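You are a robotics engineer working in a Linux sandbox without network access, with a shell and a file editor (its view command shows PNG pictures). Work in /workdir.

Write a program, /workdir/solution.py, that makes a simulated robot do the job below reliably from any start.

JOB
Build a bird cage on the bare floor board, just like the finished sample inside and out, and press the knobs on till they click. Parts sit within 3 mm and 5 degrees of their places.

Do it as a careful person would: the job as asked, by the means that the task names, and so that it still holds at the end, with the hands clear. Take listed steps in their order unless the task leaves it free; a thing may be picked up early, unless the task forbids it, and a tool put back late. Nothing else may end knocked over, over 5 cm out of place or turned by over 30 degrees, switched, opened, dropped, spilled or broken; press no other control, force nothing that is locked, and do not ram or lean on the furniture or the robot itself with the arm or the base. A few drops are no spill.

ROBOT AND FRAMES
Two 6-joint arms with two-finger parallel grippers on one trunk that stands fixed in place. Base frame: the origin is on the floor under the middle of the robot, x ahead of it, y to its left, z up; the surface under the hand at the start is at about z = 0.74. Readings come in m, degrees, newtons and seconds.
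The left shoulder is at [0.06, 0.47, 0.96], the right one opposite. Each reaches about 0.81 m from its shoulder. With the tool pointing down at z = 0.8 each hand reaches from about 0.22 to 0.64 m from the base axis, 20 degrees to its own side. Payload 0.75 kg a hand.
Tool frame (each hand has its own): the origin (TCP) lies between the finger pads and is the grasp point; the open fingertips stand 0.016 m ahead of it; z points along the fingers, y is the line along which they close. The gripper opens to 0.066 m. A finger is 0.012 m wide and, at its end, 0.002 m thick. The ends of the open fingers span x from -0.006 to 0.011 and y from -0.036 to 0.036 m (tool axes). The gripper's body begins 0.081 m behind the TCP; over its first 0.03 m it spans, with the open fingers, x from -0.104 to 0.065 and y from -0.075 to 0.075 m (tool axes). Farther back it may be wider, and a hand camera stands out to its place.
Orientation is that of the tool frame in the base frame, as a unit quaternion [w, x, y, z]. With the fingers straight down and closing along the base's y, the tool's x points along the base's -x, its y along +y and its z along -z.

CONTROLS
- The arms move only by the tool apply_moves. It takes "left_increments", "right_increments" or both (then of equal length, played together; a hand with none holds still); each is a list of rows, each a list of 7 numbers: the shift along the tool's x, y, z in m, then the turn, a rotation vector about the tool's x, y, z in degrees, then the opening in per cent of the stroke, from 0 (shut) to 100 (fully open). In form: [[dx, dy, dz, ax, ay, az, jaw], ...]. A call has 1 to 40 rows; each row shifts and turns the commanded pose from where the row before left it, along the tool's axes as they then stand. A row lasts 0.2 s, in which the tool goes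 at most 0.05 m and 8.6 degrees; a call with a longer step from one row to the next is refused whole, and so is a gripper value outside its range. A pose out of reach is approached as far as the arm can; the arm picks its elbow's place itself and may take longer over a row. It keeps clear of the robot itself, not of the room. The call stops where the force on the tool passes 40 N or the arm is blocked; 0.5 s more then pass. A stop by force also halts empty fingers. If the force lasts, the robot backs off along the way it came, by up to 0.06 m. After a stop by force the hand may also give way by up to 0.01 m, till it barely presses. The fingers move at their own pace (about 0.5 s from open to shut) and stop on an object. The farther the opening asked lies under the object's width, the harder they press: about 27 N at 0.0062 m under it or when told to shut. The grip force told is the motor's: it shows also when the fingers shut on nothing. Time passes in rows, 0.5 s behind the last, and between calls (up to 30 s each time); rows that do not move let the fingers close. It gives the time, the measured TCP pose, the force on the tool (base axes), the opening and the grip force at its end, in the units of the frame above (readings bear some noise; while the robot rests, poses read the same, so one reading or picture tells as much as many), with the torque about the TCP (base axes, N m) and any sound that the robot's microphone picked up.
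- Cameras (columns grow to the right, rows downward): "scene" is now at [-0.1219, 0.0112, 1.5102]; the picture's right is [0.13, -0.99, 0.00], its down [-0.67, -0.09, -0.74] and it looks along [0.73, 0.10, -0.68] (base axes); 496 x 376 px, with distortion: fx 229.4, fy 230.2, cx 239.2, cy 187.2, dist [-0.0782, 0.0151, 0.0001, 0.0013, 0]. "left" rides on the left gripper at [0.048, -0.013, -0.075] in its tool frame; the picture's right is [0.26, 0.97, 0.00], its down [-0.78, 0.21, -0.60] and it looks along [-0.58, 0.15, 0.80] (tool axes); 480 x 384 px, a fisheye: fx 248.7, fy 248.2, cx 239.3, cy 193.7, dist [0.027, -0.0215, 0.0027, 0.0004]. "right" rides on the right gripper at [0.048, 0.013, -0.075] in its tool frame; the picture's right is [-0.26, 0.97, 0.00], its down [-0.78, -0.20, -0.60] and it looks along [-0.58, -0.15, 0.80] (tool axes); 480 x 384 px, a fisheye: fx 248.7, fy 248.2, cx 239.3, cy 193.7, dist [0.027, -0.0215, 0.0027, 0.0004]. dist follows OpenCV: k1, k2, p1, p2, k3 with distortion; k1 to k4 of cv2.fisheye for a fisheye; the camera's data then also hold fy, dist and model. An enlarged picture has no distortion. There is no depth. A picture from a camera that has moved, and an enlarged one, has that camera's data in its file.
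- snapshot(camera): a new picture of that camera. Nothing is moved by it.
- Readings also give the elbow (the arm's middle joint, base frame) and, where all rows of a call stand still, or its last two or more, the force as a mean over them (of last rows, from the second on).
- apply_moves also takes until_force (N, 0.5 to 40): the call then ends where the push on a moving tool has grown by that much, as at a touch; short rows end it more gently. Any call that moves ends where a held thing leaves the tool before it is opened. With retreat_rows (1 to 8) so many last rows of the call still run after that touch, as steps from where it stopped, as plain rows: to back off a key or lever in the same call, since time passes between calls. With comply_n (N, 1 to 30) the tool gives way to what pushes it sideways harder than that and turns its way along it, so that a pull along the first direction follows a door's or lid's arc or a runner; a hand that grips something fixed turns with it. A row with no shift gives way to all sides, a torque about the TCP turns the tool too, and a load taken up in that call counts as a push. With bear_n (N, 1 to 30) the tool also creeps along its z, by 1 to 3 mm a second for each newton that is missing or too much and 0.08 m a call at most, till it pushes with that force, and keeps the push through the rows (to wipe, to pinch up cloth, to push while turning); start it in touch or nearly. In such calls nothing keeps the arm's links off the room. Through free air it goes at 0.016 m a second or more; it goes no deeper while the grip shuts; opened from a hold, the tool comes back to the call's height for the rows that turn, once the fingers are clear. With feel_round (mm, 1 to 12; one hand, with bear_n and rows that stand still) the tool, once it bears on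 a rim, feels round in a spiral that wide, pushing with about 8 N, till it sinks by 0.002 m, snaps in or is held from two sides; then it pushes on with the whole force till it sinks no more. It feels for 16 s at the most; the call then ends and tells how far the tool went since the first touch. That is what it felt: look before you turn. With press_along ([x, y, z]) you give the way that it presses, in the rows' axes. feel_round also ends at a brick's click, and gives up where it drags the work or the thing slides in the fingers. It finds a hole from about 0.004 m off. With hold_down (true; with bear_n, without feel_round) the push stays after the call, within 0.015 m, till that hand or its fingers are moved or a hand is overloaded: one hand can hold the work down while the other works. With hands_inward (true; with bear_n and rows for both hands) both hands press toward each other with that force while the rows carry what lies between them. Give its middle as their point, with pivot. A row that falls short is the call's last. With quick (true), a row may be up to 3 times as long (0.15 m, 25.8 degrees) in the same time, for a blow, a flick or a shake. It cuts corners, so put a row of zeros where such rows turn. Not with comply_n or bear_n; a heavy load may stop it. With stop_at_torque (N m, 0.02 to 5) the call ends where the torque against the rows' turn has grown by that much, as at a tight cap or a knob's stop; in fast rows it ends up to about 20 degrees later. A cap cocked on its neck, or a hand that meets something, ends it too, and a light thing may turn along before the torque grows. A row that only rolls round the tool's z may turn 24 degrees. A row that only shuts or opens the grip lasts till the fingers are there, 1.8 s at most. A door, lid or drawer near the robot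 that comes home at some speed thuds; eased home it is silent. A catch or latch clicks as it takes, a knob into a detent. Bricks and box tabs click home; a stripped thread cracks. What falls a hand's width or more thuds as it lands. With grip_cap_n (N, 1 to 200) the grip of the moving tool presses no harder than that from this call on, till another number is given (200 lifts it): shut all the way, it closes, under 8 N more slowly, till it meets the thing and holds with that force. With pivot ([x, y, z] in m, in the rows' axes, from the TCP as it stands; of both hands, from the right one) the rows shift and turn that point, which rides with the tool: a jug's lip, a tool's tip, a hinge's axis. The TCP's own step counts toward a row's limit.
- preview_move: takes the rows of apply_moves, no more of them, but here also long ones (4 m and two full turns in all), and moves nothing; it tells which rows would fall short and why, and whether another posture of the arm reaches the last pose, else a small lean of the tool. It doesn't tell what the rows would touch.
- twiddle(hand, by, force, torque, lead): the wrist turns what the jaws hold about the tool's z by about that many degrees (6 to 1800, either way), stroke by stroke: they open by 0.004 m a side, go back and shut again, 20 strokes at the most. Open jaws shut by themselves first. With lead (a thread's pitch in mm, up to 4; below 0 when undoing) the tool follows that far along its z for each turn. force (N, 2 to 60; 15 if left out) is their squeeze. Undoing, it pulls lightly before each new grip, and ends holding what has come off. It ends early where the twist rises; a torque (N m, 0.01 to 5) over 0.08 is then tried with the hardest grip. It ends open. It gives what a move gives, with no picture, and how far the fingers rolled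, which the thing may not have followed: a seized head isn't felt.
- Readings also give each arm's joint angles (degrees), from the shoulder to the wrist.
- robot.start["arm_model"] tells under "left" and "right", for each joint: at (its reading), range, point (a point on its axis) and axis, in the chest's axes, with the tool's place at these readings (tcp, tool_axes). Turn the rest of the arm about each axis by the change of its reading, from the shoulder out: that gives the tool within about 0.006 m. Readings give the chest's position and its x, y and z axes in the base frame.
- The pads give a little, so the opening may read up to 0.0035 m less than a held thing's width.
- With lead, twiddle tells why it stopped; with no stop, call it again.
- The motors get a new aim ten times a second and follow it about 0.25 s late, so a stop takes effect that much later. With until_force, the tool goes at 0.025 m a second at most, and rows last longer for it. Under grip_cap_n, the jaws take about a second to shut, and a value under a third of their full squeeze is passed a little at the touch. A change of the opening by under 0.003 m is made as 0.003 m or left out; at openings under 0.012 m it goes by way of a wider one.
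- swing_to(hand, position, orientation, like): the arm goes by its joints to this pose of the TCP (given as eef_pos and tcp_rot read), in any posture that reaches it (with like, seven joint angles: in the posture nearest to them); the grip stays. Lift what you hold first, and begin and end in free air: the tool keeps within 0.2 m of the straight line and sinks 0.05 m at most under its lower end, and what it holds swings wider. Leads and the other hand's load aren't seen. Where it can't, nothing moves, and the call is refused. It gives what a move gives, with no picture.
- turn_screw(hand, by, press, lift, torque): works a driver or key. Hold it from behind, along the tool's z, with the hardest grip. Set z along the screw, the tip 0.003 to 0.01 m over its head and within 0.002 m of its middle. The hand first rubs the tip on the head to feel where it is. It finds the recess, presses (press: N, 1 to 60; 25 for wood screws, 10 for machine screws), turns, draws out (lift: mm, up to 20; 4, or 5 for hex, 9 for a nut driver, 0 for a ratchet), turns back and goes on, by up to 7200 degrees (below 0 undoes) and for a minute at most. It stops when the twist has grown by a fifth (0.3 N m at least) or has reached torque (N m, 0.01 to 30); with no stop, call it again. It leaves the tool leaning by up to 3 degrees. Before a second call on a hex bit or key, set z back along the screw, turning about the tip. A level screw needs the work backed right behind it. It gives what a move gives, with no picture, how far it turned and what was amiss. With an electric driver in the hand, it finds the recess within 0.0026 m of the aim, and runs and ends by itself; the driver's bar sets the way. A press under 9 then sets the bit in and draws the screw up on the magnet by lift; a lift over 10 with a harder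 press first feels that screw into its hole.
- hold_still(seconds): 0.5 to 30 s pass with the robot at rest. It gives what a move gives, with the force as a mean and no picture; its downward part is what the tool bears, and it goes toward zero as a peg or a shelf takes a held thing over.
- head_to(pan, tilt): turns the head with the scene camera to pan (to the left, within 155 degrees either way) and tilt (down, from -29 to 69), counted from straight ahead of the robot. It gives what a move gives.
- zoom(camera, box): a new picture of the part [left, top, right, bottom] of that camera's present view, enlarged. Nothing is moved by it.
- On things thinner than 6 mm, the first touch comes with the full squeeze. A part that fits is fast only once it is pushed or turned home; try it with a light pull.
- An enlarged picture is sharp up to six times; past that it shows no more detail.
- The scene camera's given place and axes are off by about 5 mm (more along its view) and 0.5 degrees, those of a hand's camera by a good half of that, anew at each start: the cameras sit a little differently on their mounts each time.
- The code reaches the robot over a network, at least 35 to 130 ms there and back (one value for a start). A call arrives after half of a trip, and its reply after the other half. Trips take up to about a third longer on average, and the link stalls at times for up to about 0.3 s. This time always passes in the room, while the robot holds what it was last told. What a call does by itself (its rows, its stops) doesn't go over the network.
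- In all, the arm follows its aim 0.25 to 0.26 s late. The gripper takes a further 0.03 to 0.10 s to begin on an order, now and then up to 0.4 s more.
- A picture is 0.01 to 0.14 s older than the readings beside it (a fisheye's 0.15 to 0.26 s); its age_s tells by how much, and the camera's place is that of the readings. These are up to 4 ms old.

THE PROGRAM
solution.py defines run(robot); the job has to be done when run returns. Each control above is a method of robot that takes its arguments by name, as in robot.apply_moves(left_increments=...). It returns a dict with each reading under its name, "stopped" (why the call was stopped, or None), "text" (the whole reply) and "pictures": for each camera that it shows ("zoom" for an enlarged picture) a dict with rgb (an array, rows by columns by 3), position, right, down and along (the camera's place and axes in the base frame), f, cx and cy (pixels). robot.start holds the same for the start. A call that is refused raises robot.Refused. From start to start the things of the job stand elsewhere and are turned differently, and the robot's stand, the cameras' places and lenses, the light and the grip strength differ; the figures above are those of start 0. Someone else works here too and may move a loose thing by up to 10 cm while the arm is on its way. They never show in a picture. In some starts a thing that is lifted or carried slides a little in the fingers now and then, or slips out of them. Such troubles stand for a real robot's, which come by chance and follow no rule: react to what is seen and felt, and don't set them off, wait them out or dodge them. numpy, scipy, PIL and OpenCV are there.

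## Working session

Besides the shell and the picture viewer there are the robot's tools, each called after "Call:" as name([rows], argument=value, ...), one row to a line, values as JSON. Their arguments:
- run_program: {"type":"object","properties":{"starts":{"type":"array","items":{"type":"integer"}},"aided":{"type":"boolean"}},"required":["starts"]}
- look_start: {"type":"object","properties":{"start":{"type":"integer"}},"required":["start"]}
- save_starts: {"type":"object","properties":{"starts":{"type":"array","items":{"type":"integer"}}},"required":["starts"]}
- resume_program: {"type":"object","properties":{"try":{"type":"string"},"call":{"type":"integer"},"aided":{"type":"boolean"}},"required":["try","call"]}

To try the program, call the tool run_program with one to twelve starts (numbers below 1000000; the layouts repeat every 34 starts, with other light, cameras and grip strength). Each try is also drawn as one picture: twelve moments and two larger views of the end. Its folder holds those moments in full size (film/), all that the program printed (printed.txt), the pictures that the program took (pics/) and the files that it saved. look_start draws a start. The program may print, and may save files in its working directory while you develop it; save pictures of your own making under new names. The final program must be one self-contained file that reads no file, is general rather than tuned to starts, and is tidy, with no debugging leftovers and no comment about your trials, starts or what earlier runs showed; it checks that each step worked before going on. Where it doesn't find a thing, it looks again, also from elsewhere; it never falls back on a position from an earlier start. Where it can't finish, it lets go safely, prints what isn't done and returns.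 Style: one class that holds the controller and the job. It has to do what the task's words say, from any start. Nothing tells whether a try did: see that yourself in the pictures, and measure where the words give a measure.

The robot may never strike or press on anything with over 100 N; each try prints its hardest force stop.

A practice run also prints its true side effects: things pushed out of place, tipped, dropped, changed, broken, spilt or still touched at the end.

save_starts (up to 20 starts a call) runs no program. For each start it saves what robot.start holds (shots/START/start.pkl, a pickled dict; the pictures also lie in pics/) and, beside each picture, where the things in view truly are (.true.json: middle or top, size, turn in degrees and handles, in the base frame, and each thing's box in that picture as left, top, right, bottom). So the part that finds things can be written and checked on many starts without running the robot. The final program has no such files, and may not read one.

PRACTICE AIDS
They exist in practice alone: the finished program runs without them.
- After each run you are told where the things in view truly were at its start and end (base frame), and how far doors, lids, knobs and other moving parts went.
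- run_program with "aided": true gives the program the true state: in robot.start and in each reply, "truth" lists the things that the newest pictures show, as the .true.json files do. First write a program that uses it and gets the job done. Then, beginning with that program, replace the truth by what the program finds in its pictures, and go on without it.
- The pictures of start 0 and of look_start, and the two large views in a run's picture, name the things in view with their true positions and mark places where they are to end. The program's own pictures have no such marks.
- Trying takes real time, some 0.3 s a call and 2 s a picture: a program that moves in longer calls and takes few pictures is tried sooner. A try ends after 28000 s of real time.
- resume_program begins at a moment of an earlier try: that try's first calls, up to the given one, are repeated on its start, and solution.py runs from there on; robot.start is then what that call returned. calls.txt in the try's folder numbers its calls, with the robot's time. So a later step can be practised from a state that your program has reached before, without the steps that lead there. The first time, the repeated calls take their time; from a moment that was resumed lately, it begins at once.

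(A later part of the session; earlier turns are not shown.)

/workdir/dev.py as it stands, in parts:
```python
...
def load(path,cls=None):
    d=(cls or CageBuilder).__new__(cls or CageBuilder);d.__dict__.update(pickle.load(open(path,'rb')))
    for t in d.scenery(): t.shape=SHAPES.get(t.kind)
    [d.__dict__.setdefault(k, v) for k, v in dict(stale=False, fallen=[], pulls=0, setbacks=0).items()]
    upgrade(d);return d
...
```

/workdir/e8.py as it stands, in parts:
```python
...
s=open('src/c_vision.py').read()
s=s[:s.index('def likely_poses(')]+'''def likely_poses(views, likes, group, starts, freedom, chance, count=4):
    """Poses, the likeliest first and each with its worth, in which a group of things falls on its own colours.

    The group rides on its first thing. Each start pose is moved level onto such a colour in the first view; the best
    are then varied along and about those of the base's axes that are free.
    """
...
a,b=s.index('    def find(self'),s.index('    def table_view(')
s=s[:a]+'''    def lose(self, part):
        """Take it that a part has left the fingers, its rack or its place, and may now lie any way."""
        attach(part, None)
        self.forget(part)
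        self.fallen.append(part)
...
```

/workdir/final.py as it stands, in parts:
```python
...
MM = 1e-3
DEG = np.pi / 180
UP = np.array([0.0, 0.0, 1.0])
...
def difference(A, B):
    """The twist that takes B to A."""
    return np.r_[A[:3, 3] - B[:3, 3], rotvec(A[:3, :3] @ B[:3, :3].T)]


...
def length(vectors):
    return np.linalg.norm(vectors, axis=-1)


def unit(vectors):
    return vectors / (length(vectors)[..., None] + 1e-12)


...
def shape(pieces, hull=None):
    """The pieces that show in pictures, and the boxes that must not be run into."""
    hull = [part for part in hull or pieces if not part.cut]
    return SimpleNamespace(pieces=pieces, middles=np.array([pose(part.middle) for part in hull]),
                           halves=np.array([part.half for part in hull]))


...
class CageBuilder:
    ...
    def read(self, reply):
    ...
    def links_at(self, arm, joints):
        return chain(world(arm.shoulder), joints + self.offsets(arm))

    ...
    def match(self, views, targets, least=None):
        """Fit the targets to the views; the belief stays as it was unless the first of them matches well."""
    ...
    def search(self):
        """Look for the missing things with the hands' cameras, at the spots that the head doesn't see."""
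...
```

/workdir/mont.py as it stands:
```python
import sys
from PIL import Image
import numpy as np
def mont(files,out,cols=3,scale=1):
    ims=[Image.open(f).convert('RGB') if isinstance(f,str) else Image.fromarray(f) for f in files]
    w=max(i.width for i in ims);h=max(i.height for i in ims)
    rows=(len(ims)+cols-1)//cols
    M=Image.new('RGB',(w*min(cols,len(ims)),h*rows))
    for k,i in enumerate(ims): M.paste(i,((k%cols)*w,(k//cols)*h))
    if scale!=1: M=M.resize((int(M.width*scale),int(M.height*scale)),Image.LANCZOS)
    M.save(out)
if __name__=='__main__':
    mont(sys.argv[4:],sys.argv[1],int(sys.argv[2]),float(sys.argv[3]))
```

```bash
cd /workdir && sed -n '/^== @2[0-9][0-9] /,/^== @404/p' runs/028_start131/printed.txt | cut -c1-185 | tail -75
```

```text
  [113@306] match scene+left+right+scene+left+right BAD post 5/postR:0.12/968 all 0.12 strain 2.8 moved [0. 0. 0.] [0. 0. 0.] 0.3s
  [114@306] match scene+left+right+scene+left+right BAD post 5/postR:0.18/931 board:0.80/1344 perch 1/postR:0.87/457 all 0.61 strain 7.6 moved [0. 0. 0.] [0. 0. 0.] 0.6s
  [115@306] match scene+left+right+scene+left+right BAD post 5/postR:0.27/1040 all 0.27 strain 5.0 moved [0. 0. 0.] [0. 0. 0.] 0.3s
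  [116@306] match scene+left+right+scene+left+right BAD post 5/postR:0.17/1051 board:0.79/1136 perch 1/postR:0.86/457 all 0.57 strain 7.0 moved [0. 0. 0.] [0. 0. 0.] 0.5s
  [117@306] match scene+left+right+scene+left+right BAD post 5/postR:0.13/823 all 0.13 strain 1.9 moved [0. 0. 0.] [0. 0. 0.] 0.2s
  [118@306] match scene+left+right+scene+left+right BAD post 5/postR:0.10/574 board:0.80/1344 perch 1/postR:0.87/458 all 0.65 strain 7.1 moved [0. 0. 0.] [0. 0. 0.] 0.5s
   plug off -2.7 [21.53  0.34  9.49] [-2.43 -5.35 -0.45] tool [ 6.26 -8.45  3.  ]
  [119@314] match scene+left+right+scene+left+right BAD post 5/postR:0.22/1090 board:0.14/1018 perch 1/postR:0.00/447 all 0.14 strain 1.3 moved [0. 0. 0.] [0. 0. 0.] 0.4s
  [120@314] match scene+left+right+scene+left+right ok post 5/postR:0.57/989 all 0.57 strain 1.5 moved [ 0.74  3.78 -0.99] [ 1.6  -0.25  0.37] 0.2s
  [121@314] match scene+left+right+scene+left+right ok post 5/postR:0.56/990 board:0.12/946 perch 1/postR:0.00/447 all 0.27 strain 0.6 moved [ 0.03  0.   -0.07] [0.   0.01 0.06] 0.4s
  [122@314] match scene+left+right+scene+left+right ok post 5/postR:0.55/1088 all 0.55 strain 0.9 moved [0.64 3.75 3.04] [ 1.62 -0.12  0.38] 0.2s
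  [123@314] match scene+left+right+scene+left+right ok post 5/postR:0.54/1086 board:0.13/991 perch 1/postR:0.01/446 all 0.26 strain 0.4 moved [ 0.02  0.   -0.1 ] [0.   0.01 0.04] 0.4s
  [124@314] match scene+left+right+scene+left+right ok post 5/postR:0.59/991 all 0.58 strain 3.0 moved [ 46.63   6.92 -16.09] [  1.57 -20.87  -5.87] 0.2s
  [125@314] match scene+left+right+scene+left+right ok post 5/postR:0.45/987 board:0.12/869 perch 1/postR:0.01/446 all 0.23 strain 1.6 moved [ 0.02 -0.11 -0.05] [ 0.01  0.03 -0.43] 0.4s
  [126@314] match scene+left+right+scene+left+right BAD post 5/postR:0.34/971 all 0.34 strain 2.1 moved [0. 0. 0.] [0. 0. 0.] 0.2s
  [127@314] match scene+left+right+scene+left+right BAD post 5/postR:0.31/1005 board:0.14/1240 perch 1/postR:0.00/445 all 0.17 strain 2.1 moved [0. 0. 0.] [0. 0. 0.] 0.5s
  [128@314] match scene+left+right+scene+left+right BAD post 5/postR:0.17/1104 all 0.17 strain 3.0 moved [0. 0. 0.] [0. 0. 0.] 0.2s
  [129@314] match scene+left+right+scene+left+right BAD post 5/postR:0.16/889 board:0.13/957 perch 1/postR:0.00/445 all 0.12 strain 1.3 moved [0. 0. 0.] [0. 0. 0.] 0.4s
  [130@314] match scene+left+right+scene+left+right BAD post 5/postR:0.15/980 all 0.15 strain 1.9 moved [0. 0. 0.] [0. 0. 0.] 0.2s
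  [131@314] match scene+left+right+scene+left+right BAD post 5/postR:0.15/905 board:0.13/1298 perch 1/postR:0.00/447 all 0.12 strain 1.9 moved [0. 0. 0.] [0. 0. 0.] 0.4s
  [132@324] match scene+left+right+scene+left+right ok post 5/postR:0.56/996 board:0.17/847 perch 1/postR:0.00/453 all 0.28 strain 1.9 moved [-1.1   1.6  -0.18] [0.66 0.39 0.37] 0.4s
  [133@324] match scene+left+right+scene+left+right ok post 5/postR:0.58/998 all 0.58 strain 1.1 moved [-1.22  1.78 -0.04] [0.77 0.37 0.59] 0.2s
  [134@324] match scene+left+right+scene+left+right ok post 5/postR:0.56/995 board:0.18/837 perch 1/postR:0.00/453 all 0.29 strain 1.4 moved [-0.    0.04  0.01] [0.02 0.01 0.04] 0.4s
  [135@324] match scene+left+right+scene+left+right ok post 5/postR:0.57/988 all 0.56 strain 1.1 moved [-1.14  1.78  0.11] [0.76 0.22 0.62] 0.2s
  [136@324] match scene+left+right+scene+left+right ok post 5/postR:0.56/989 board:0.17/836 perch 1/postR:0.00/453 all 0.29 strain 1.5 moved [-0.02  0.07  0.04] [ 0.03 -0.01  0.07] 0.4s
  [137@324] match scene+left+right+scene+left+right ok post 5/postR:0.53/955 all 0.53 strain 2.8 moved [ 46.29   4.52 -15.46] [  1.55 -19.76  -2.74] 0.3s
  [138@324] match scene+left+right+scene+left+right ok post 5/postR:0.52/1021 board:0.17/754 perch 1/postR:0.00/453 all 0.27 strain 1.5 moved [ 0.01 -0.02  0.09] [-0.03  0.01  0.07] 0.4
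  [139@324] match scene+left+right+scene+left+right BAD post 5/postR:0.29/979 all 0.29 strain 2.2 moved [0. 0. 0.] [0. 0. 0.] 0.2s
  [140@324] match scene+left+right+scene+left+right BAD post 5/postR:0.33/994 board:0.16/1254 perch 1/postR:0.00/454 all 0.19 strain 2.6 moved [0. 0. 0.] [0. 0. 0.] 0.5s
  [141@324] match scene+left+right+scene+left+right BAD post 5/postR:0.27/1024 all 0.27 strain 4.4 moved [0. 0. 0.] [0. 0. 0.] 0.3s
  [142@324] match scene+left+right+scene+left+right BAD post 5/postR:0.18/1016 board:0.16/939 perch 1/postR:0.00/455 all 0.14 strain 1.5 moved [0. 0. 0.] [0. 0. 0.] 0.5s
  [143@324] match scene+left+right+scene+left+right BAD post 5/postR:0.18/893 all 0.17 strain 2.3 moved [0. 0. 0.] [0. 0. 0.] 0.2s
  [144@324] match scene+left+right+scene+left+right BAD post 5/postR:0.13/949 board:0.14/1342 perch 1/postR:0.01/456 all 0.11 strain 1.8 moved [0. 0. 0.] [0. 0. 0.] 0.4s
   plug off -5.7 [3.03 1.85 7.26] [0.09 0.72 0.5 ] tool [ 1.59 -4.86  1.22]
  [145@330] match scene+left+right BAD post 5/postR:0.01/560 board:0.17/297 perch 1/postR:0.00/193 all 0.09 strain 1.7 moved [0. 0. 0.] [0. 0. 0.] 0.2s
  [146@330] match scene+left+right BAD board:0.17/296 perch 1/postR:0.01/196 post 2/postR:0.00/0 all 0.15 strain 2.0 moved [0. 0. 0.] [0. 0. 0.] 0.1s
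the post 5 of the post rack isn't where it was
  [147@336] match scene ok board:0.61/233 perch 1/postR:0.07/142 post 2/postR:0.28/178 all 0.26 strain 4.9 moved [0.39 3.24 0.  ] [-0.    0.    3.27] 0.1s
  [148@337] best_of scene post 2/postR n=1 worth 0.00 at [342.74  80.89 840.53] 92 0.0s
  [149@337] best_of scene post 2/postR n=67 worth 0.00 at [342.74  80.89 840.53] 92 2.2s
  [150@338] best_of scene post 3/postR n=1 worth 0.00 at [ 352.82 -134.55  840.53] -87 0.0s
  [151@338] best_of scene post 3/postR n=67 worth 0.00 at [ 352.82 -134.55  840.53] -87 2.3s
  [152@339] best_of scene post 5/postR n=1 worth 0.00 at [ 488.76 -128.43  840.5 ] -87 0.0s
  [153@339] best_of scene post 5/postR n=67 worth 0.00 at [ 488.76 -128.43  840.5 ] -87 2.3s
  [154@340] best_of scene post 4/postR n=1 worth 0.00 at [478.44  87.24 840.51] 93 0.0s
  [155@340] best_of scene post 4/postR n=67 worth 0.00 at [478.44  87.24 840.51] 93 2.3s
   leans [ 0. -0.  0. -0.  0.  0.  0. -0.]
== @340 t=519 fit short wall 1/wallR left cost 0.3 tilt 20 to [410.78  84.18 760.  ]
  [156@344] match scene+left ok short wall 1/wallR:0.90/545 wallR:0.80/391 short wall 2/wallR:0.82/423 all 0.84 strain 1.9 moved [ 0.2   0.13 -0.02] [-0.01 -0.03 -0.03] 0.2s
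   jaws @346 0 -> 4.8
  [157@352] match scene+left+right ok short wall 1/wallR:0.78/664 board:0.49/488 perch 1/postR:0.03/250 all 0.41 strain 1.8 moved [-0.48  0.04  0.93] [ 0.07 -0.1  -0.06] 0.3s
  [158@359] match scene+right+scene+left+right ok short wall 1/wallR:0.61/1785 board:0.68/331 perch 1/postR:0.05/271 all 0.42 strain 2.4 moved [ 0.39 -0.07 -0.34] [-0.07 -0.09  0.07] 0.
   corners [ 1.93 -1.31  4.05 -2.29 -1.72 12.58] posts [ 0.72 -0.15  0.13  0.11]
  [159@367] match scene+right+scene+left+right ok short wall 1/wallR:0.63/1610 board:0.66/316 perch 1/postR:0.06/271 all 0.42 strain 1.9 moved [ 0.12  0.05 -0.18] [-0.07  0.21  0.08] 0.
   corners [ 1.23  0.01 -4.13 -3.42 -1.96  4.32] posts [ 0.41 -0.5  -1.42  1.18]
  [160@373] match scene+right+scene+left+right ok short wall 1/wallR:0.65/1648 board:0.65/315 perch 1/postR:0.07/271 all 0.43 strain 2.2 moved [ 0.09 -0.07 -0.12] [-0.04 -0.06  0.15] 0.
   corners [-1.62 -1.42 -4.67 -0.37 -2.45  3.71] posts [ 0.26 -0.38 -1.37  1.43]
  [161@382] match scene+right+scene+left+right ok short wall 1/wallR:0.67/1622 board:0.67/318 perch 1/postR:0.04/271 all 0.44 strain 1.6 moved [ 0.12  0.36 -0.22] [ 0.23 -0.06 -0.18] 0.
   corners [ -2.84   1.16 -12.62   0.48  -1.04  -4.48] posts [ 0.7  -0.29  0.09  0.83]
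  [162@388] match scene+right+scene+left+right ok short wall 1/wallR:0.65/1493 board:0.67/334 perch 1/postR:0.04/271 all 0.42 strain 1.1 moved [ 0.12 -0.15  0.37] [-0.11  0.   -0.  ] 0.
   corners [ -2.28   1.19 -19.13  -0.46  -1.28 -18.73] posts [ 0.85 -1.04  0.11  0.88]
  [163@394] match scene+left+right BAD short wall 1/wallR:0.07/686 board:0.39/519 perch 1/postR:0.12/147 all 0.16 strain 1.2 moved [0. 0. 0.] [0. 0. 0.] 0.3s
  [164@394] match scene+left+right BAD board:0.38/522 perch 1/postR:0.11/146 post 2/postR:0.16/451 all 0.19 strain 1.2 moved [0. 0. 0.] [0. 0. 0.] 0.2s
the short wall 1 of the wall rack isn't where it was
  [165@400] match scene ok board:0.60/229 perch 1/postR:0.66/142 post 2/postR:0.22/177 all 0.29 strain 2.3 moved [-0.36  4.7   0.  ] [0.   0.   0.02] 0.1s
  [166@401] best_of scene post 2/postR n=1 worth 0.00 at [343.65  85.34 840.49] 94 0.0s
  [167@401] best_of scene post 2/postR n=67 worth 0.00 at [343.65  85.34 840.49] 94 2.5s
  [168@402] best_of scene post 3/postR n=1 worth 0.00 at [ 352.95 -129.75  840.5 ] -86 0.0s
  [169@402] best_of scene post 3/postR n=67 worth 13.50 at [ 353.   -125.78  840.37] -88 2.5s
  [170@403] best_of scene post 5/postR n=1 worth 0.00 at [ 488.79 -123.05  840.5 ] -88 0.0s
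  [171@403] best_of scene post 5/postR n=67 worth 0.00 at [ 488.79 -123.05  840.5 ] -88 2.7s
  [172@404] best_of scene post 4/postR n=1 worth 0.00 at [477.39  93.87 840.49] 93 0.0s
  [173@404] best_of scene post 4/postR n=67 worth 0.00 at [477.39  93.87 840.49] 93 2.7s
   leans [-0.   0.  -8.3  0.6 -0.   0.   0.   0. ]
== @404 straighten post 3/postR right 0.1
```

View /workdir/runs/028_start131/film.png

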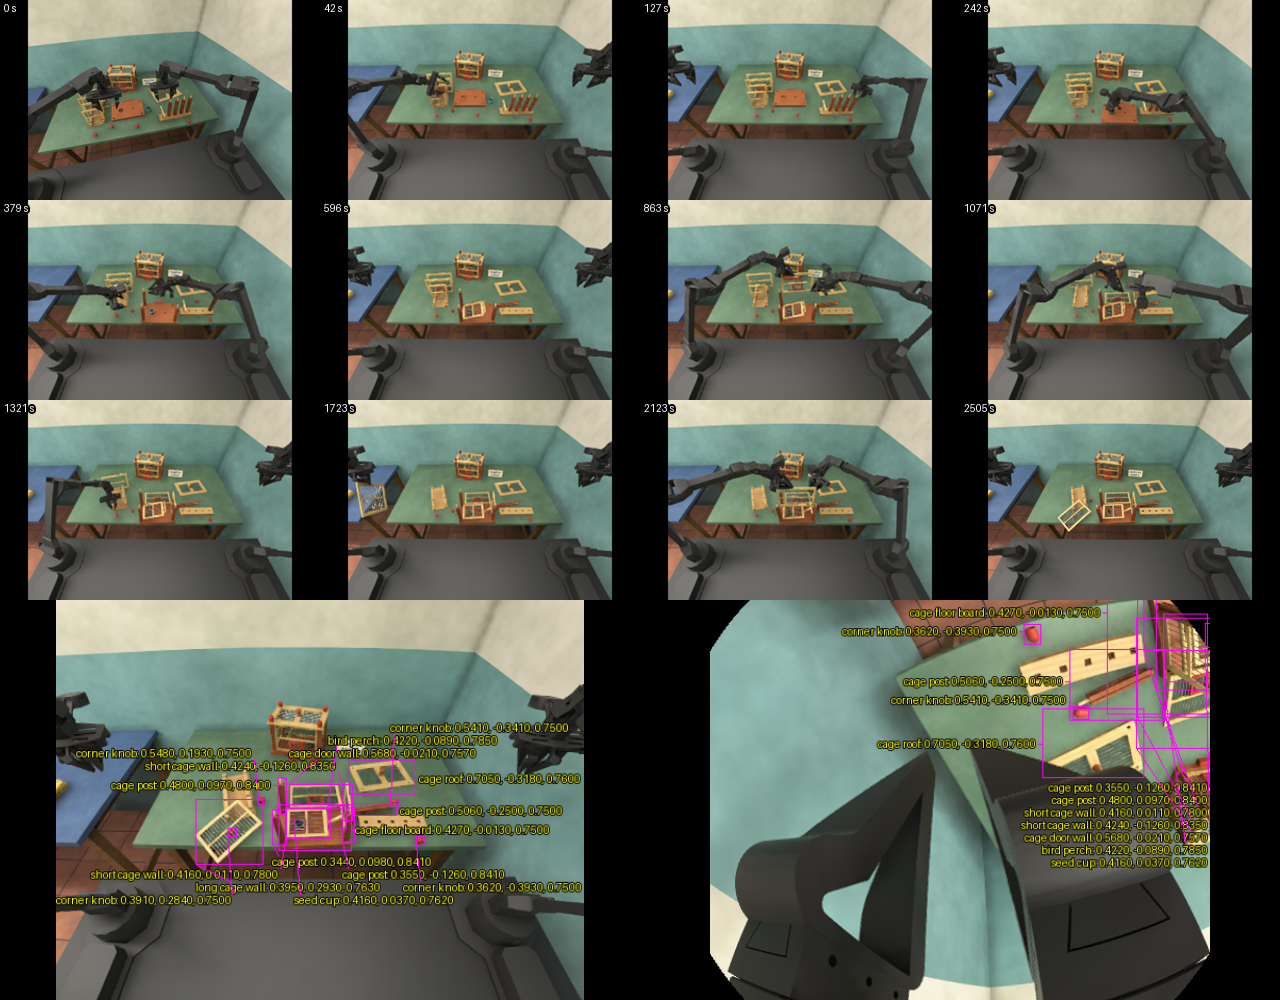

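```bash
cd /workdir && sed -n '/^== @276 /,/\[113@306/p' runs/028_start131/printed.txt | cut -c1-195; grep '^==' runs/028_start131/printed.txt | head -14 | cut -c1-130
```

```text
== @276 t=423 fit post 5/postR right cost 0.1 tilt 15 to [ 482.12 -138.17  760.  ]
  [91@281] match scene+right ok post 5/postR:0.80/368 postR:0.93/425 all 0.86 strain 2.3 moved [ 0.2   0.5  -0.01] [ 0.04  0.02 -0.09] 0.1s
   jaws @283 0 -> 19.0
  [92@289] match scene+left+right ok post 5/postR:0.60/542 board:0.89/410 perch 1/postR:0.93/93 all 0.75 strain 4.9 moved [-4.5  -6.09  0.17] [-2.66  2.16 -0.96] 0.2s
  [93@296] match scene+left+right+scene+left+right BAD post 5/postR:0.14/1067 board:0.86/1234 perch 1/postR:0.70/466 all 0.57 strain 6.7 moved [0. 0. 0.] [0. 0. 0.] 0.5s
  [94@296] match scene+left+right+scene+left+right ok post 5/postR:0.51/1020 all 0.51 strain 3.6 moved [-4.08 -9.32 -0.16] [-4.16  2.76 -0.43] 0.3s
  [95@296] match scene+left+right+scene+left+right ok post 5/postR:0.52/1027 board:0.87/1291 perch 1/postR:0.68/457 all 0.71 strain 6.6 moved [-0.18  0.05  0.31] [ 0.03  0.08 -0.07] 0.5s
  [96@296] match scene+left+right+scene+left+right ok post 5/postR:0.52/1050 all 0.52 strain 1.7 moved [-4.19 -9.77 -4.89] [-4.19  2.71 -0.38] 0.3s
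  [97@296] match scene+left+right+scene+left+right ok post 5/postR:0.52/1048 board:0.87/1287 perch 1/postR:0.67/457 all 0.71 strain 6.6 moved [-0.2   0.09  0.39] [ 0.04  0.09 -0.08] 0.5s
  [98@296] match scene+left+right+scene+left+right BAD post 5/postR:0.38/1063 all 0.38 strain 2.6 moved [0. 0. 0.] [0. 0. 0.] 0.3s
  [99@296] match scene+left+right+scene+left+right ok post 5/postR:0.58/1067 board:0.87/1277 perch 1/postR:0.67/459 all 0.73 strain 7.1 moved [ 39.24  -9.57 -15.85] [ -4.25 -16.6   -0.61] 0.7s
  [100@296] match scene+left+right+scene+left+right BAD post 5/postR:0.16/910 all 0.16 strain 2.2 moved [0. 0. 0.] [0. 0. 0.] 0.3s
  [101@296] match scene+left+right+scene+left+right BAD post 5/postR:0.16/931 board:0.85/1328 perch 1/postR:0.70/465 all 0.60 strain 7.1 moved [0. 0. 0.] [0. 0. 0.] 0.6s
  [102@296] match scene+left+right+scene+left+right BAD post 5/postR:0.29/1038 all 0.29 strain 5.4 moved [0. 0. 0.] [0. 0. 0.] 0.3s
  [103@296] match scene+left+right+scene+left+right BAD post 5/postR:0.31/1007 board:0.88/1093 perch 1/postR:0.71/466 all 0.64 strain 7.3 moved [0. 0. 0.] [0. 0. 0.] 0.6s
  [104@296] match scene+left+right+scene+left+right BAD post 5/postR:0.11/768 all 0.11 strain 2.5 moved [0. 0. 0.] [0. 0. 0.] 0.2s
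  [105@296] match scene+left+right+scene+left+right BAD post 5/postR:0.12/581 board:0.85/1324 perch 1/postR:0.70/465 all 0.65 strain 6.8 moved [0. 0. 0.] [0. 0. 0.] 0.5s
  [106@306] match scene+left+right+scene+left+right BAD post 5/postR:0.12/1077 board:0.81/1179 perch 1/postR:0.86/458 all 0.56 strain 7.1 moved [0. 0. 0.] [0. 0. 0.] 0.5s
  [107@306] match scene+left+right+scene+left+right ok post 5/postR:0.54/1028 all 0.53 strain 4.8 moved [ -9.03 -12.62  -1.91] [-5.31  3.7  -0.64] 0.3s
  [108@306] match scene+left+right+scene+left+right ok post 5/postR:0.54/1028 board:0.82/1282 perch 1/postR:0.87/461 all 0.72 strain 6.7 moved [ 0.32 -0.15 -0.17] [-0.06 -0.1   0.16] 0.4s
  [109@306] match scene+left+right+scene+left+right ok post 5/postR:0.55/1034 all 0.54 strain 2.6 moved [ -9.02 -12.78  -2.97] [-5.33  3.63 -0.96] 0.3s
  [110@306] match scene+left+right+scene+left+right ok post 5/postR:0.53/1025 board:0.83/1286 perch 1/postR:0.87/459 all 0.72 strain 6.8 moved [ 0.3  -0.14 -0.35] [-0.05 -0.08  0.25] 0.5s
  [111@306] match scene+left+right+scene+left+right ok post 5/postR:0.63/933 all 0.63 strain 4.3 moved [ 35.92 -12.   -17.03] [ -5.19 -16.73  -1.42] 0.3s
  [112@306] match scene+left+right+scene+left+right ok post 5/postR:0.60/928 board:0.86/1224 perch 1/postR:0.87/467 all 0.76 strain 6.8 moved [ 0.2  -0.05 -0.27] [ 0.03  0.04 -0.09] 0.5s
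  [113@306] match scene+left+right+scene+left+right BAD post 5/postR:0.12/968 all 0.12 strain 2.8 moved [0. 0. 0.] [0. 0. 0.] 0.3s
== @42 t=81 aside cup right cost 1.1 tilt 15 to [ 551.29 -496.36  740.  ]
== @58 t=133 aside knob 1 right cost 3.0 tilt 0 to [ 544.51 -326.44  750.5 ]
== @74 t=162 pull board left cost 1.8 tilt 30 width 30 to [426.82 -15.11] 91
== @91 t=197 pull board left cost 0.1 tilt 0 width 55 to [420. -25.] 90
== @108 t=215 fit cup right cost 2.0 tilt 15 to [416.64  23.83 748.  ]
== @139 t=256 fit post 2/postR right cost 0.3 tilt 30 to [349.42  81.06 760.  ]
== @176 t=305 fit post 3/postR right cost 0.1 tilt 30 to [ 345.54 -134.94  760.  ]
== @206 t=339 fit post 4/postR right cost 0.7 tilt 60 to [485.02  78.74 760.  ]
== @243 t=379 fit perch 1/postR right cost 0.0 tilt 0 to [414.84 -73.28 760.  ]
== @276 t=423 fit post 5/postR right cost 0.1 tilt 15 to [ 482.12 -138.17  760.  ]
== @340 t=519 fit short wall 1/wallR left cost 0.3 tilt 20 to [410.78  84.18 760.  ]
== @404 straighten post 3/postR right 0.1
== @425 straighten post 3/postR right 0.2
== @444 straighten post 2/postR left 0.4
```

```bash
cd /workdir && python3 mont.py m.png 1 0.62 runs/028_start131/v092.jpg runs/028_start131/v095.jpg && python3 -c "
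import cv2;print(cv2.imread('runs/028_start131/v092.jpg').shape,cv2.imread('runs/028_start131/v095.jpg').shape)
a=cv2.imread('runs/028_start131/v092.jpg');b=cv2.imread('runs/028_start131/v095.jpg')[:,:a.shape[1]]
import numpy as np
H=min(a.shape[1],b.shape[1]);cv2.imwrite('m.png',cv2.resize(np.vstack([a[:,:H],b[:,:H]]),None,fx=.7,fy=.7,interpolation=cv2.INTER_AREA))"; sed -n 276,297p runs/028_start131/calls.txt | cut -c1-120
```

```text
(720, 2184, 3) (720, 4368, 3)
276 423.7 s zoom
277 430.0 s apply_moves
278 431.4 s apply_moves
279 436.2 s apply_moves
280 436.2 s zoom
281 436.3 s zoom
282 438.2 s apply_moves
283 439.6 s apply_moves
284 441.3 s apply_moves
285 445.1 s apply_moves
286 452.4 s apply_moves
287 452.5 s zoom
288 452.6 s zoom
289 452.6 s snapshot
290 455.1 s apply_moves
291 455.3 s zoom
292 455.4 s zoom
293 455.4 s snapshot
294 455.5 s zoom
295 455.5 s zoom
296 455.6 s zoom
297 467.3 s apply_moves
```

View /workdir/m.png

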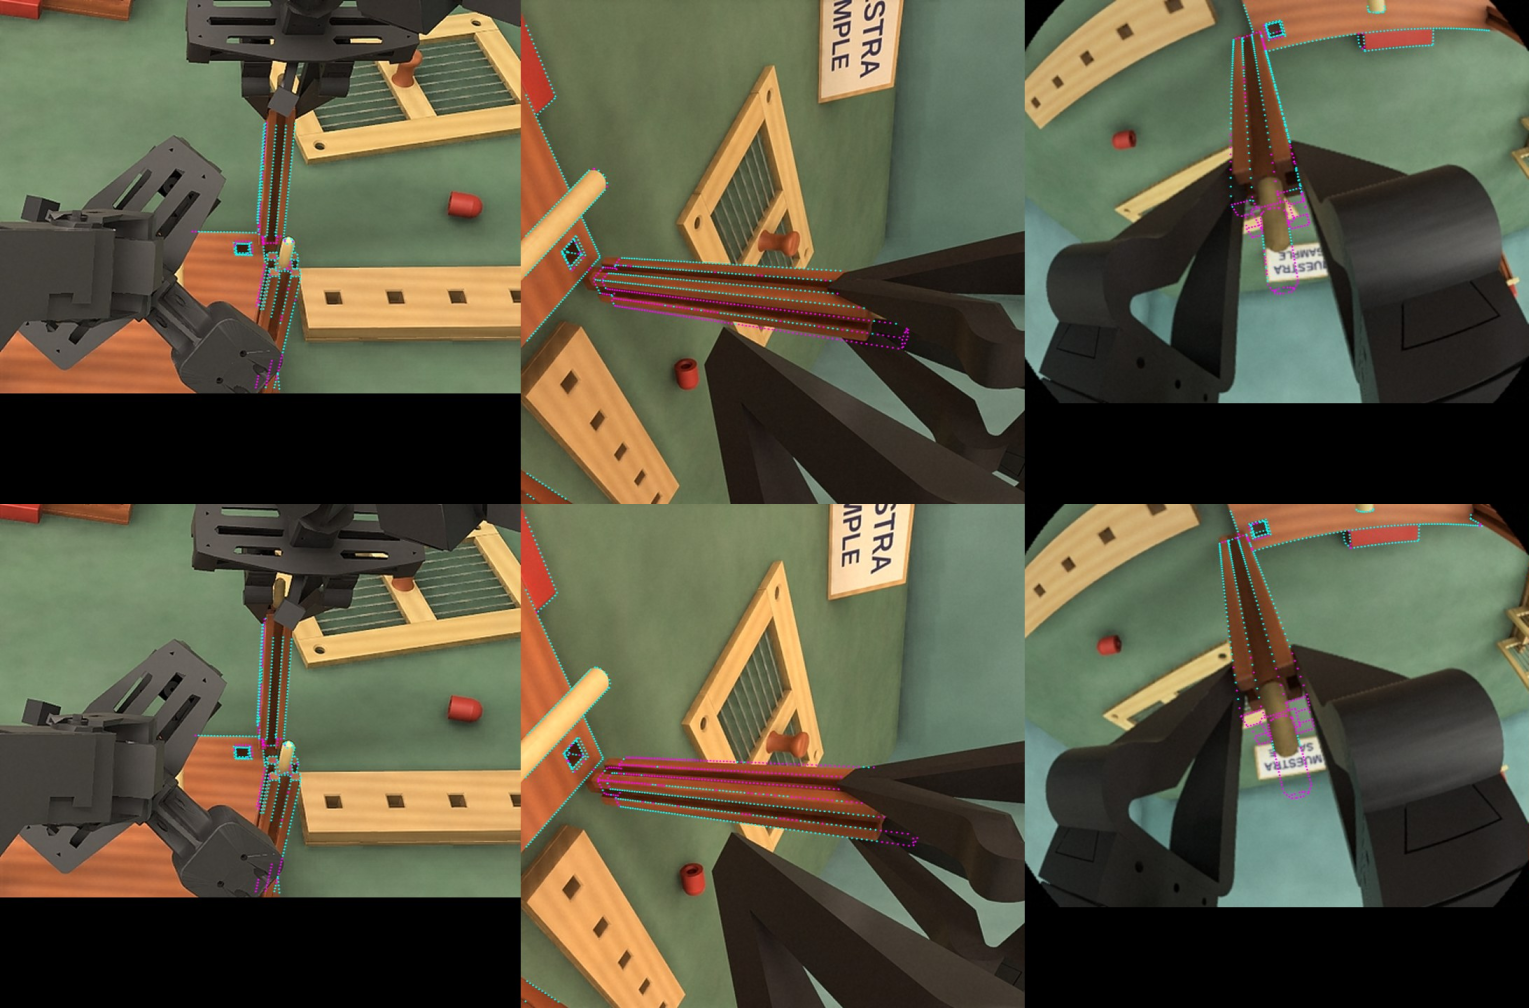

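```bash
cd /workdir && sed -n '/^== @407 /,/^== @475/p' runs/028_start146/printed.txt | cut -c1-195 | head -60; echo; sed -n '/^== @441 /,/Traceback/p' runs/028_start135/printed.txt | tail -7 | cut -c1-195
```

```text
== @407 t=584 fit short wall 2/wallR left cost 0.1 tilt 10 to [350.19  54.56 760.  ]
  [136@411] match scene+left ok short wall 2/wallR:0.89/598 wallR:0.84/476 short wall 1/wallR:0.91/624 all 0.88 strain 3.4 moved [ 0.18  0.04 -0.02] [-0.01  0.03 -0.06] 0.2s
   jaws @413 0 -> 4.8
  [137@419] match scene+left+right ok short wall 2/wallR:0.86/1110 board:0.92/335 perch 1/postR:0.93/224 all 0.85 strain 2.8 moved [-0.42  0.81  0.03] [ 0.17  0.05 -0.1 ] 0.3s
  [138@426] match scene+right+scene+left+right ok short wall 2/wallR:0.88/1662 board:0.83/354 perch 1/postR:0.76/545 all 0.81 strain 2.7 moved [-0.05  0.11  0.1 ] [-0.  0.  0.] 0.5s
   corners [ 3.34  0.93  1.76 -1.61  0.22  9.5 ] posts [ 0.02 -0.15 -0.08  0.14]
  [139@436] match scene+right+scene+left+right ok short wall 2/wallR:0.83/1749 board:0.86/377 perch 1/postR:0.70/473 all 0.78 strain 1.8 moved [-0.04 -0.15  0.12] [-0.07 -0.03 -0.  ] 0.6s
   corners [ 4.13  0.62 -5.11 -1.7   0.44  3.31] posts [ 0.06 -0.09  0.7  -0.05]
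  [140@442] match scene+right+scene+left+right ok short wall 2/wallR:0.85/1731 board:0.87/393 perch 1/postR:0.72/472 all 0.79 strain 3.5 moved [-0.17  0.33  0.01] [ 0.06  0.01 -0.03] 0.5s
   corners [ 0.42  0.09 -5.66  1.31 -0.14  2.23] posts [ 0.07 -0.1   0.05 -0.07]
  [141@448] match scene+right+scene+left+right ok short wall 2/wallR:0.82/1681 board:0.87/388 perch 1/postR:0.80/414 all 0.79 strain 3.0 moved [ 0.29 -0.35 -0.17] [-0.04 -0.04  0.02] 0.5s
   corners [  1.09   0.33 -12.9    0.65   0.77  -4.73] posts [0.09 0.73 0.01 0.04]
  [142@454] match scene+right+scene+left+right ok short wall 2/wallR:0.86/1584 board:0.86/395 perch 1/postR:0.89/424 all 0.81 strain 1.8 moved [0.08 0.35 0.09] [ 0.08 -0.02 -0.01] 0.5s
   corners [  2.36   0.27 -18.2    0.33   0.33 -17.65] posts [ 0.07 -0.02  1.23  0.12]
  [143@460] match scene+left+right BAD short wall 2/wallR:0.32/768 board:0.82/367 perch 1/postR:0.80/299 all 0.45 strain 1.5 moved [0. 0. 0.] [0. 0. 0.] 0.3s
  [144@460] match scene+left+right ok board:0.82/367 perch 1/postR:0.81/299 post 2/postR:0.71/18 all 0.51 strain 1.1 moved [-0.24  0.02  0.  ] [ 0.    0.   -0.06] 0.2s
the short wall 2 of the wall rack isn't where it was
  [g@466] short wall 2/wallR scene 0.65@[ 269 -191  808] 0.65@[ 268 -205  815] 0.61@[ 261 -194  824] 0.2s
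  [g@466] short wall 2/wallR scene 0.74@[ 261 -229  807] 0.73@[ 256 -275  801] 0.73@[ 237 -264  810] 0.2s
  [g@466] short wall 2/wallR scene 0.84@[242 441 804] 0.78@[223 412 803] 0.75@[249 457 800] 0.2s
  [g@469] short wall 2/wallR left+scene 0.74@[356  55 825] 0.69@[361  57 814] 0.59@[352  35 828] 0.4s
  [g@469] short wall 2/wallR scene+left 0.81@[354  58 832] 0.67@[355  32 830] 0.65@[362  67 795] 0.4s
  [145@469] best_of left+scene short wall 2/wallR n=50 worth 232.77 at [350.58  58.05 839.43] -90 4.4s
== @469 [145] fallen short wall 2/wallR [350.58  58.05 839.43] up [ 0.08 -0.02  1.  ]
  [146@471] match scene ok board:0.86/179 perch 1/postR:0.71/102 post 2/postR:0.90/126 all 0.59 strain 0.3 moved [ 0.27 -0.01  0.  ] [-0.   -0.    0.05] 0.1s
  [147@472] best_of scene post 2/postR n=1 worth 24.43 at [567.4  119.07 840.5 ] -90 0.0s
  [148@473] best_of scene post 3/postR n=1 worth 0.00 at [351.77 123.27 840.2 ] 88 0.0s
  [149@473] best_of scene post 3/postR n=67 worth 90.85 at [351.68 131.05 841.12] 88 2.5s
  [150@474] best_of scene post 4/postR n=1 worth 0.00 at [349.2  -14.05 840.66] -1 0.0s
  [151@474] best_of scene post 4/postR n=67 worth 90.94 at [348.85 -22.01 841.04] -2 2.6s
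  [152@475] best_of scene post 5/postR n=1 worth 23.48 at [565.1  -16.9  840.52] 179 0.0s
   leans [ -0.06  -0.09  17.47  -0.14  -0.02 -18.92  -0.16  -0.22]
== @475 straighten post 3/postR left 0.8

  [121@502] match scene+left+right+scene+right ok short wall 1/wallR:0.88/1220 board:0.83/306 perch 1/postR:0.76/501 all 0.83 strain 1.4 moved [-0.16  0.1  -0.16] [0.04 0.01 0.04] 0.6s
   corners [  0.37   0.37 -11.72   0.43   0.62  -3.78] posts [-0.44  0.01  0.   -0.13]
  [122@508] match scene+left+right+scene+right ok short wall 1/wallR:0.84/1196 board:0.81/298 perch 1/postR:0.75/506 all 0.74 strain 3.5 moved [ 0.16 -0.31  0.1 ] [ 0.   -0.06  0.08] 0.7s
   corners [  1.6   -0.33 -17.65  -0.07  -0.24 -17.42] posts [ 0.14 -0.56  1.52 -0.18]
  [123@514] match scene+left+right ok short wall 1/wallR:0.88/567 board:0.68/233 perch 1/postR:0.86/368 all 0.75 strain 3.5 moved [ 0.55  0.46 -0.06] [-0.05  0.02 -0.22] 0.4s
  [124@519] match  BAD board:0.00/0 perch 1/postR:0.00/0 post 2/postR:0.00/0 all 0.00 strain 0.0 moved [0. 0. 0.] [0. 0. 0.] 0.0s
Traceback (most recent call last):
```

```bash
cd /workdir && python3 -c "
import cv2,numpy as np
a=cv2.imread('runs/028_start146/v142.jpg');b=cv2.imread('runs/028_start146/v143.jpg');print(a.shape,b.shape)
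a=cv2.resize(a,None,fx=1500/a.shape[1],fy=1500/a.shape[1],interpolation=cv2.INTER_AREA);b=cv2.resize(b,None,fx=1500/b.shape[1],fy=1500/b.shape[1],interpolation=cv2.INTER_AREA)
cv2.imwrite('m.png',np.vstack([a,b]))"; sed -n 448,460p runs/028_start146/calls.txt | cut -c1-120 | tr '\n' ';'; cat > t_a.py <<'E'
from dev import *
L=pickle.load(open('runs/028_start146/drives.pkl','rb'))
d=load('runs/028_start146/fail460.pkl')
for l in L:
    if 440<l['call']<461:
        a=[x for x in d.arms if x.name==l['arm']][0]
        T0,T1,Tg=[d.links_at(a,j)[6] for j in (l['j0'],l['j1'],l['path'][-1])]
        e=difference(T1,Tg);m=difference(T1,T0)
        print(l['call'],l['arm'],l['held'],'moved',m[:3]/MM,m[3:]/DEG,'err',e[:3]/MM,e[3:]/DEG,'f',l['f'],len(l['path']))
E
python3 t_a.py
```

```text
(720, 3648, 3) (720, 2184, 3)
448 627.2 s zoom;449 630.7 s apply_moves;450 630.7 s zoom;451 630.8 s zoom;452 630.8 s zoom;453 630.9 s zoom;454 631.0 s zoom;455 635.7 s apply_moves;456 637.4 s apply_moves;457 639.2 s apply_moves;458 639.2 s zoom;459 639.3 s zoom;460 639.4 s zoom;443 left short wall moved [ 0.68  0.51 -6.8 ] [-0.1  -0.1  -0.01] err [0.45 0.1  0.51] [-0.13 -0.16 -0.07] f [11.3, -15.0, 4.7] 5
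449 left short wall moved [ -0.49 -10.    -8.88] [3.38 0.13 0.3 ] err [-0.05 -0.51  0.12] [-0.43 -0.07  0.19] f [-9.8, 12.9, -7.5] 11
455 left short wall moved [ -1.5   -1.33 -76.68] [ 0.22  0.22 -0.29] err [-1.6  -1.64  0.36] [-0.27  0.02 -0.16] f [0.5, 0.7, 3.2] 17
457 left None moved [ 0.03  7.39 44.3 ] [-0.07 -0.19  0.09] err [-0.07 -0.71  0.03] [-0.07 -0.19  0.09] f [1.1, -2.0, -5.7] 6
```

View /workdir/m.png

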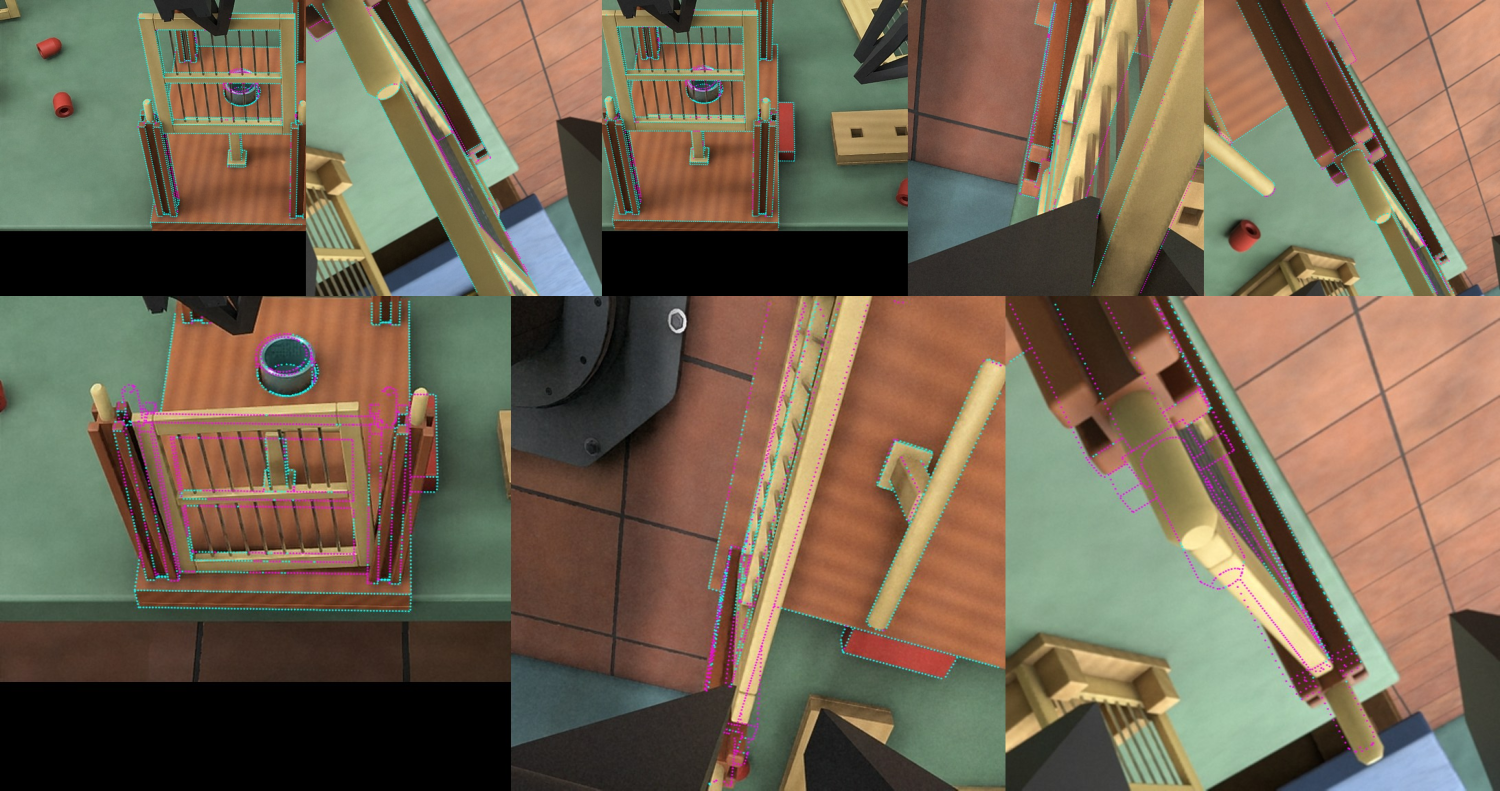

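```bash
cd /workdir && cat > t_w.py <<'E'
from dev import *
import re,os
rows=[]
for run in sorted(glob.glob('runs/02[4-9]_*')+glob.glob('runs/03*_*')) if len(sys.argv)<2 else sorted(sum([glob.glob(f'runs/{a}*') for a in sys.argv[1:]],[])):
    if not os.path.exists(run+'/drives.pkl') or not os.path.exists(run+'/end.pkl'): continue
    L=pickle.load(open(run+'/drives.pkl','rb'));d=load(run+'/end.pkl')
    lines=open(run+'/printed.txt').read().splitlines()
    prev=np.zeros(4)
    for i,l in enumerate(lines):
        if l.startswith('   leans'):
            prev=length(np.array(re.findall(r'-?\d+\.?\d*',l),float).reshape(4,2))
        m=re.match(r'== @(\d+) t=\d+ fit (\w+ wall)',l)
        if not m: continue
        j=i+1
        while j<len(lines) and not lines[j].startswith(('   leans','== @')): j+=1
        if j>=len(lines) or not lines[j].startswith('   leans'): continue
        lean=length(np.array(re.findall(r'-?\d+\.?\d*',lines[j]),float).reshape(4,2))
        cs=[x for x in lines[i:j] if x.startswith('   corners')]
        if not cs: continue
        c=np.array(re.findall(r'-?\d+\.?\d*',cs[-1]),float)
        end=int(re.search(r'@(\d+)',lines[j-1]).group(1))
        ds=[x for x in L if int(m.group(1))<x['call']<=end and x['held'] and x['touching']]
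        if not ds: continue
        x=ds[-1];a=[y for y in d.arms if y.name==x['arm']][0]
        T0,T1,Tg=[d.links_at(a,q)[6] for q in (x['j0'],x['j1'],x['path'][-1])]
        if T0[2,3]-T1[2,3]<.04: continue
        along=unit(np.cross(T1[:3,1],UP));e=difference(T1,Tg)
        foot=e[:3]+np.cross(e[3:],(0,0,-.141))
        rows.append((run[5:],m.group(1),m.group(2),foot@along/MM,e[:3]@along/MM,foot@T1[:3,1]/MM,(c[0]-c[3])/2,c[0]+c[3],c[2]-c[5],prev.max(),lean.max(),np.sort(lean)[-2]))
print(len(rows));A=np.array([r[3:] for r in rows])
print('sd foot along, top along, across, offc',A[:,:4].std(0), 'lean>2.5',(A[:,7]>2.5).mean(),'>6',(A[:,7]>6).mean())
for k in('short','door','long'): s=np.array([k in r[2] for r in rows]);print(k,s.sum(),(A[s,7]>2.5).sum(),(A[s,7]>6).sum())
for lo,hi in((0,.5),(.5,1),(1,1.5),(1.5,2),(2,9)): s=(abs(A[:,0])>=lo)&(abs(A[:,0])<hi);print(lo,hi,s.sum(),(A[s,7]>2.5).sum(),(A[s,7]>6).sum())
for r in rows:
    if r[10]>2.5: print(r[:3],np.array(r[3:]))
E
python3 t_w.py | head -c 6000
```

```text
139
sd foot along, top along, across, offc [0.95 0.72 0.79 0.72] lean>2.5 0.02877697841726619 >6 0.02877697841726619
short 70 2 2
door 37 2 2
long 32 0 0
0 0.5 60 1 1
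0.5 1 48 1 1
1 1.5 14 0 0
1.5 2 10 0 0
2 9 7 2 2
('028_start131', '340', 'short wall') [-0.32 -0.53  0.06 -0.91 -2.74 -0.4   0.    8.32  0.  ]
('028_start131', '516', 'door wall') [ 2.32  1.75 -0.5   0.51  0.95 -0.61 10.35 10.09  0.  ]
('028_start131', '760', 'short wall') [ 0.97  1.56 -2.55  0.83  2.66 -0.57 10.38  9.82  8.91]
('028_start146', '1408', 'door wall') [-3.4  -2.28 -0.03  0.86  0.99 -1.09  0.43  9.18  0.45]
```

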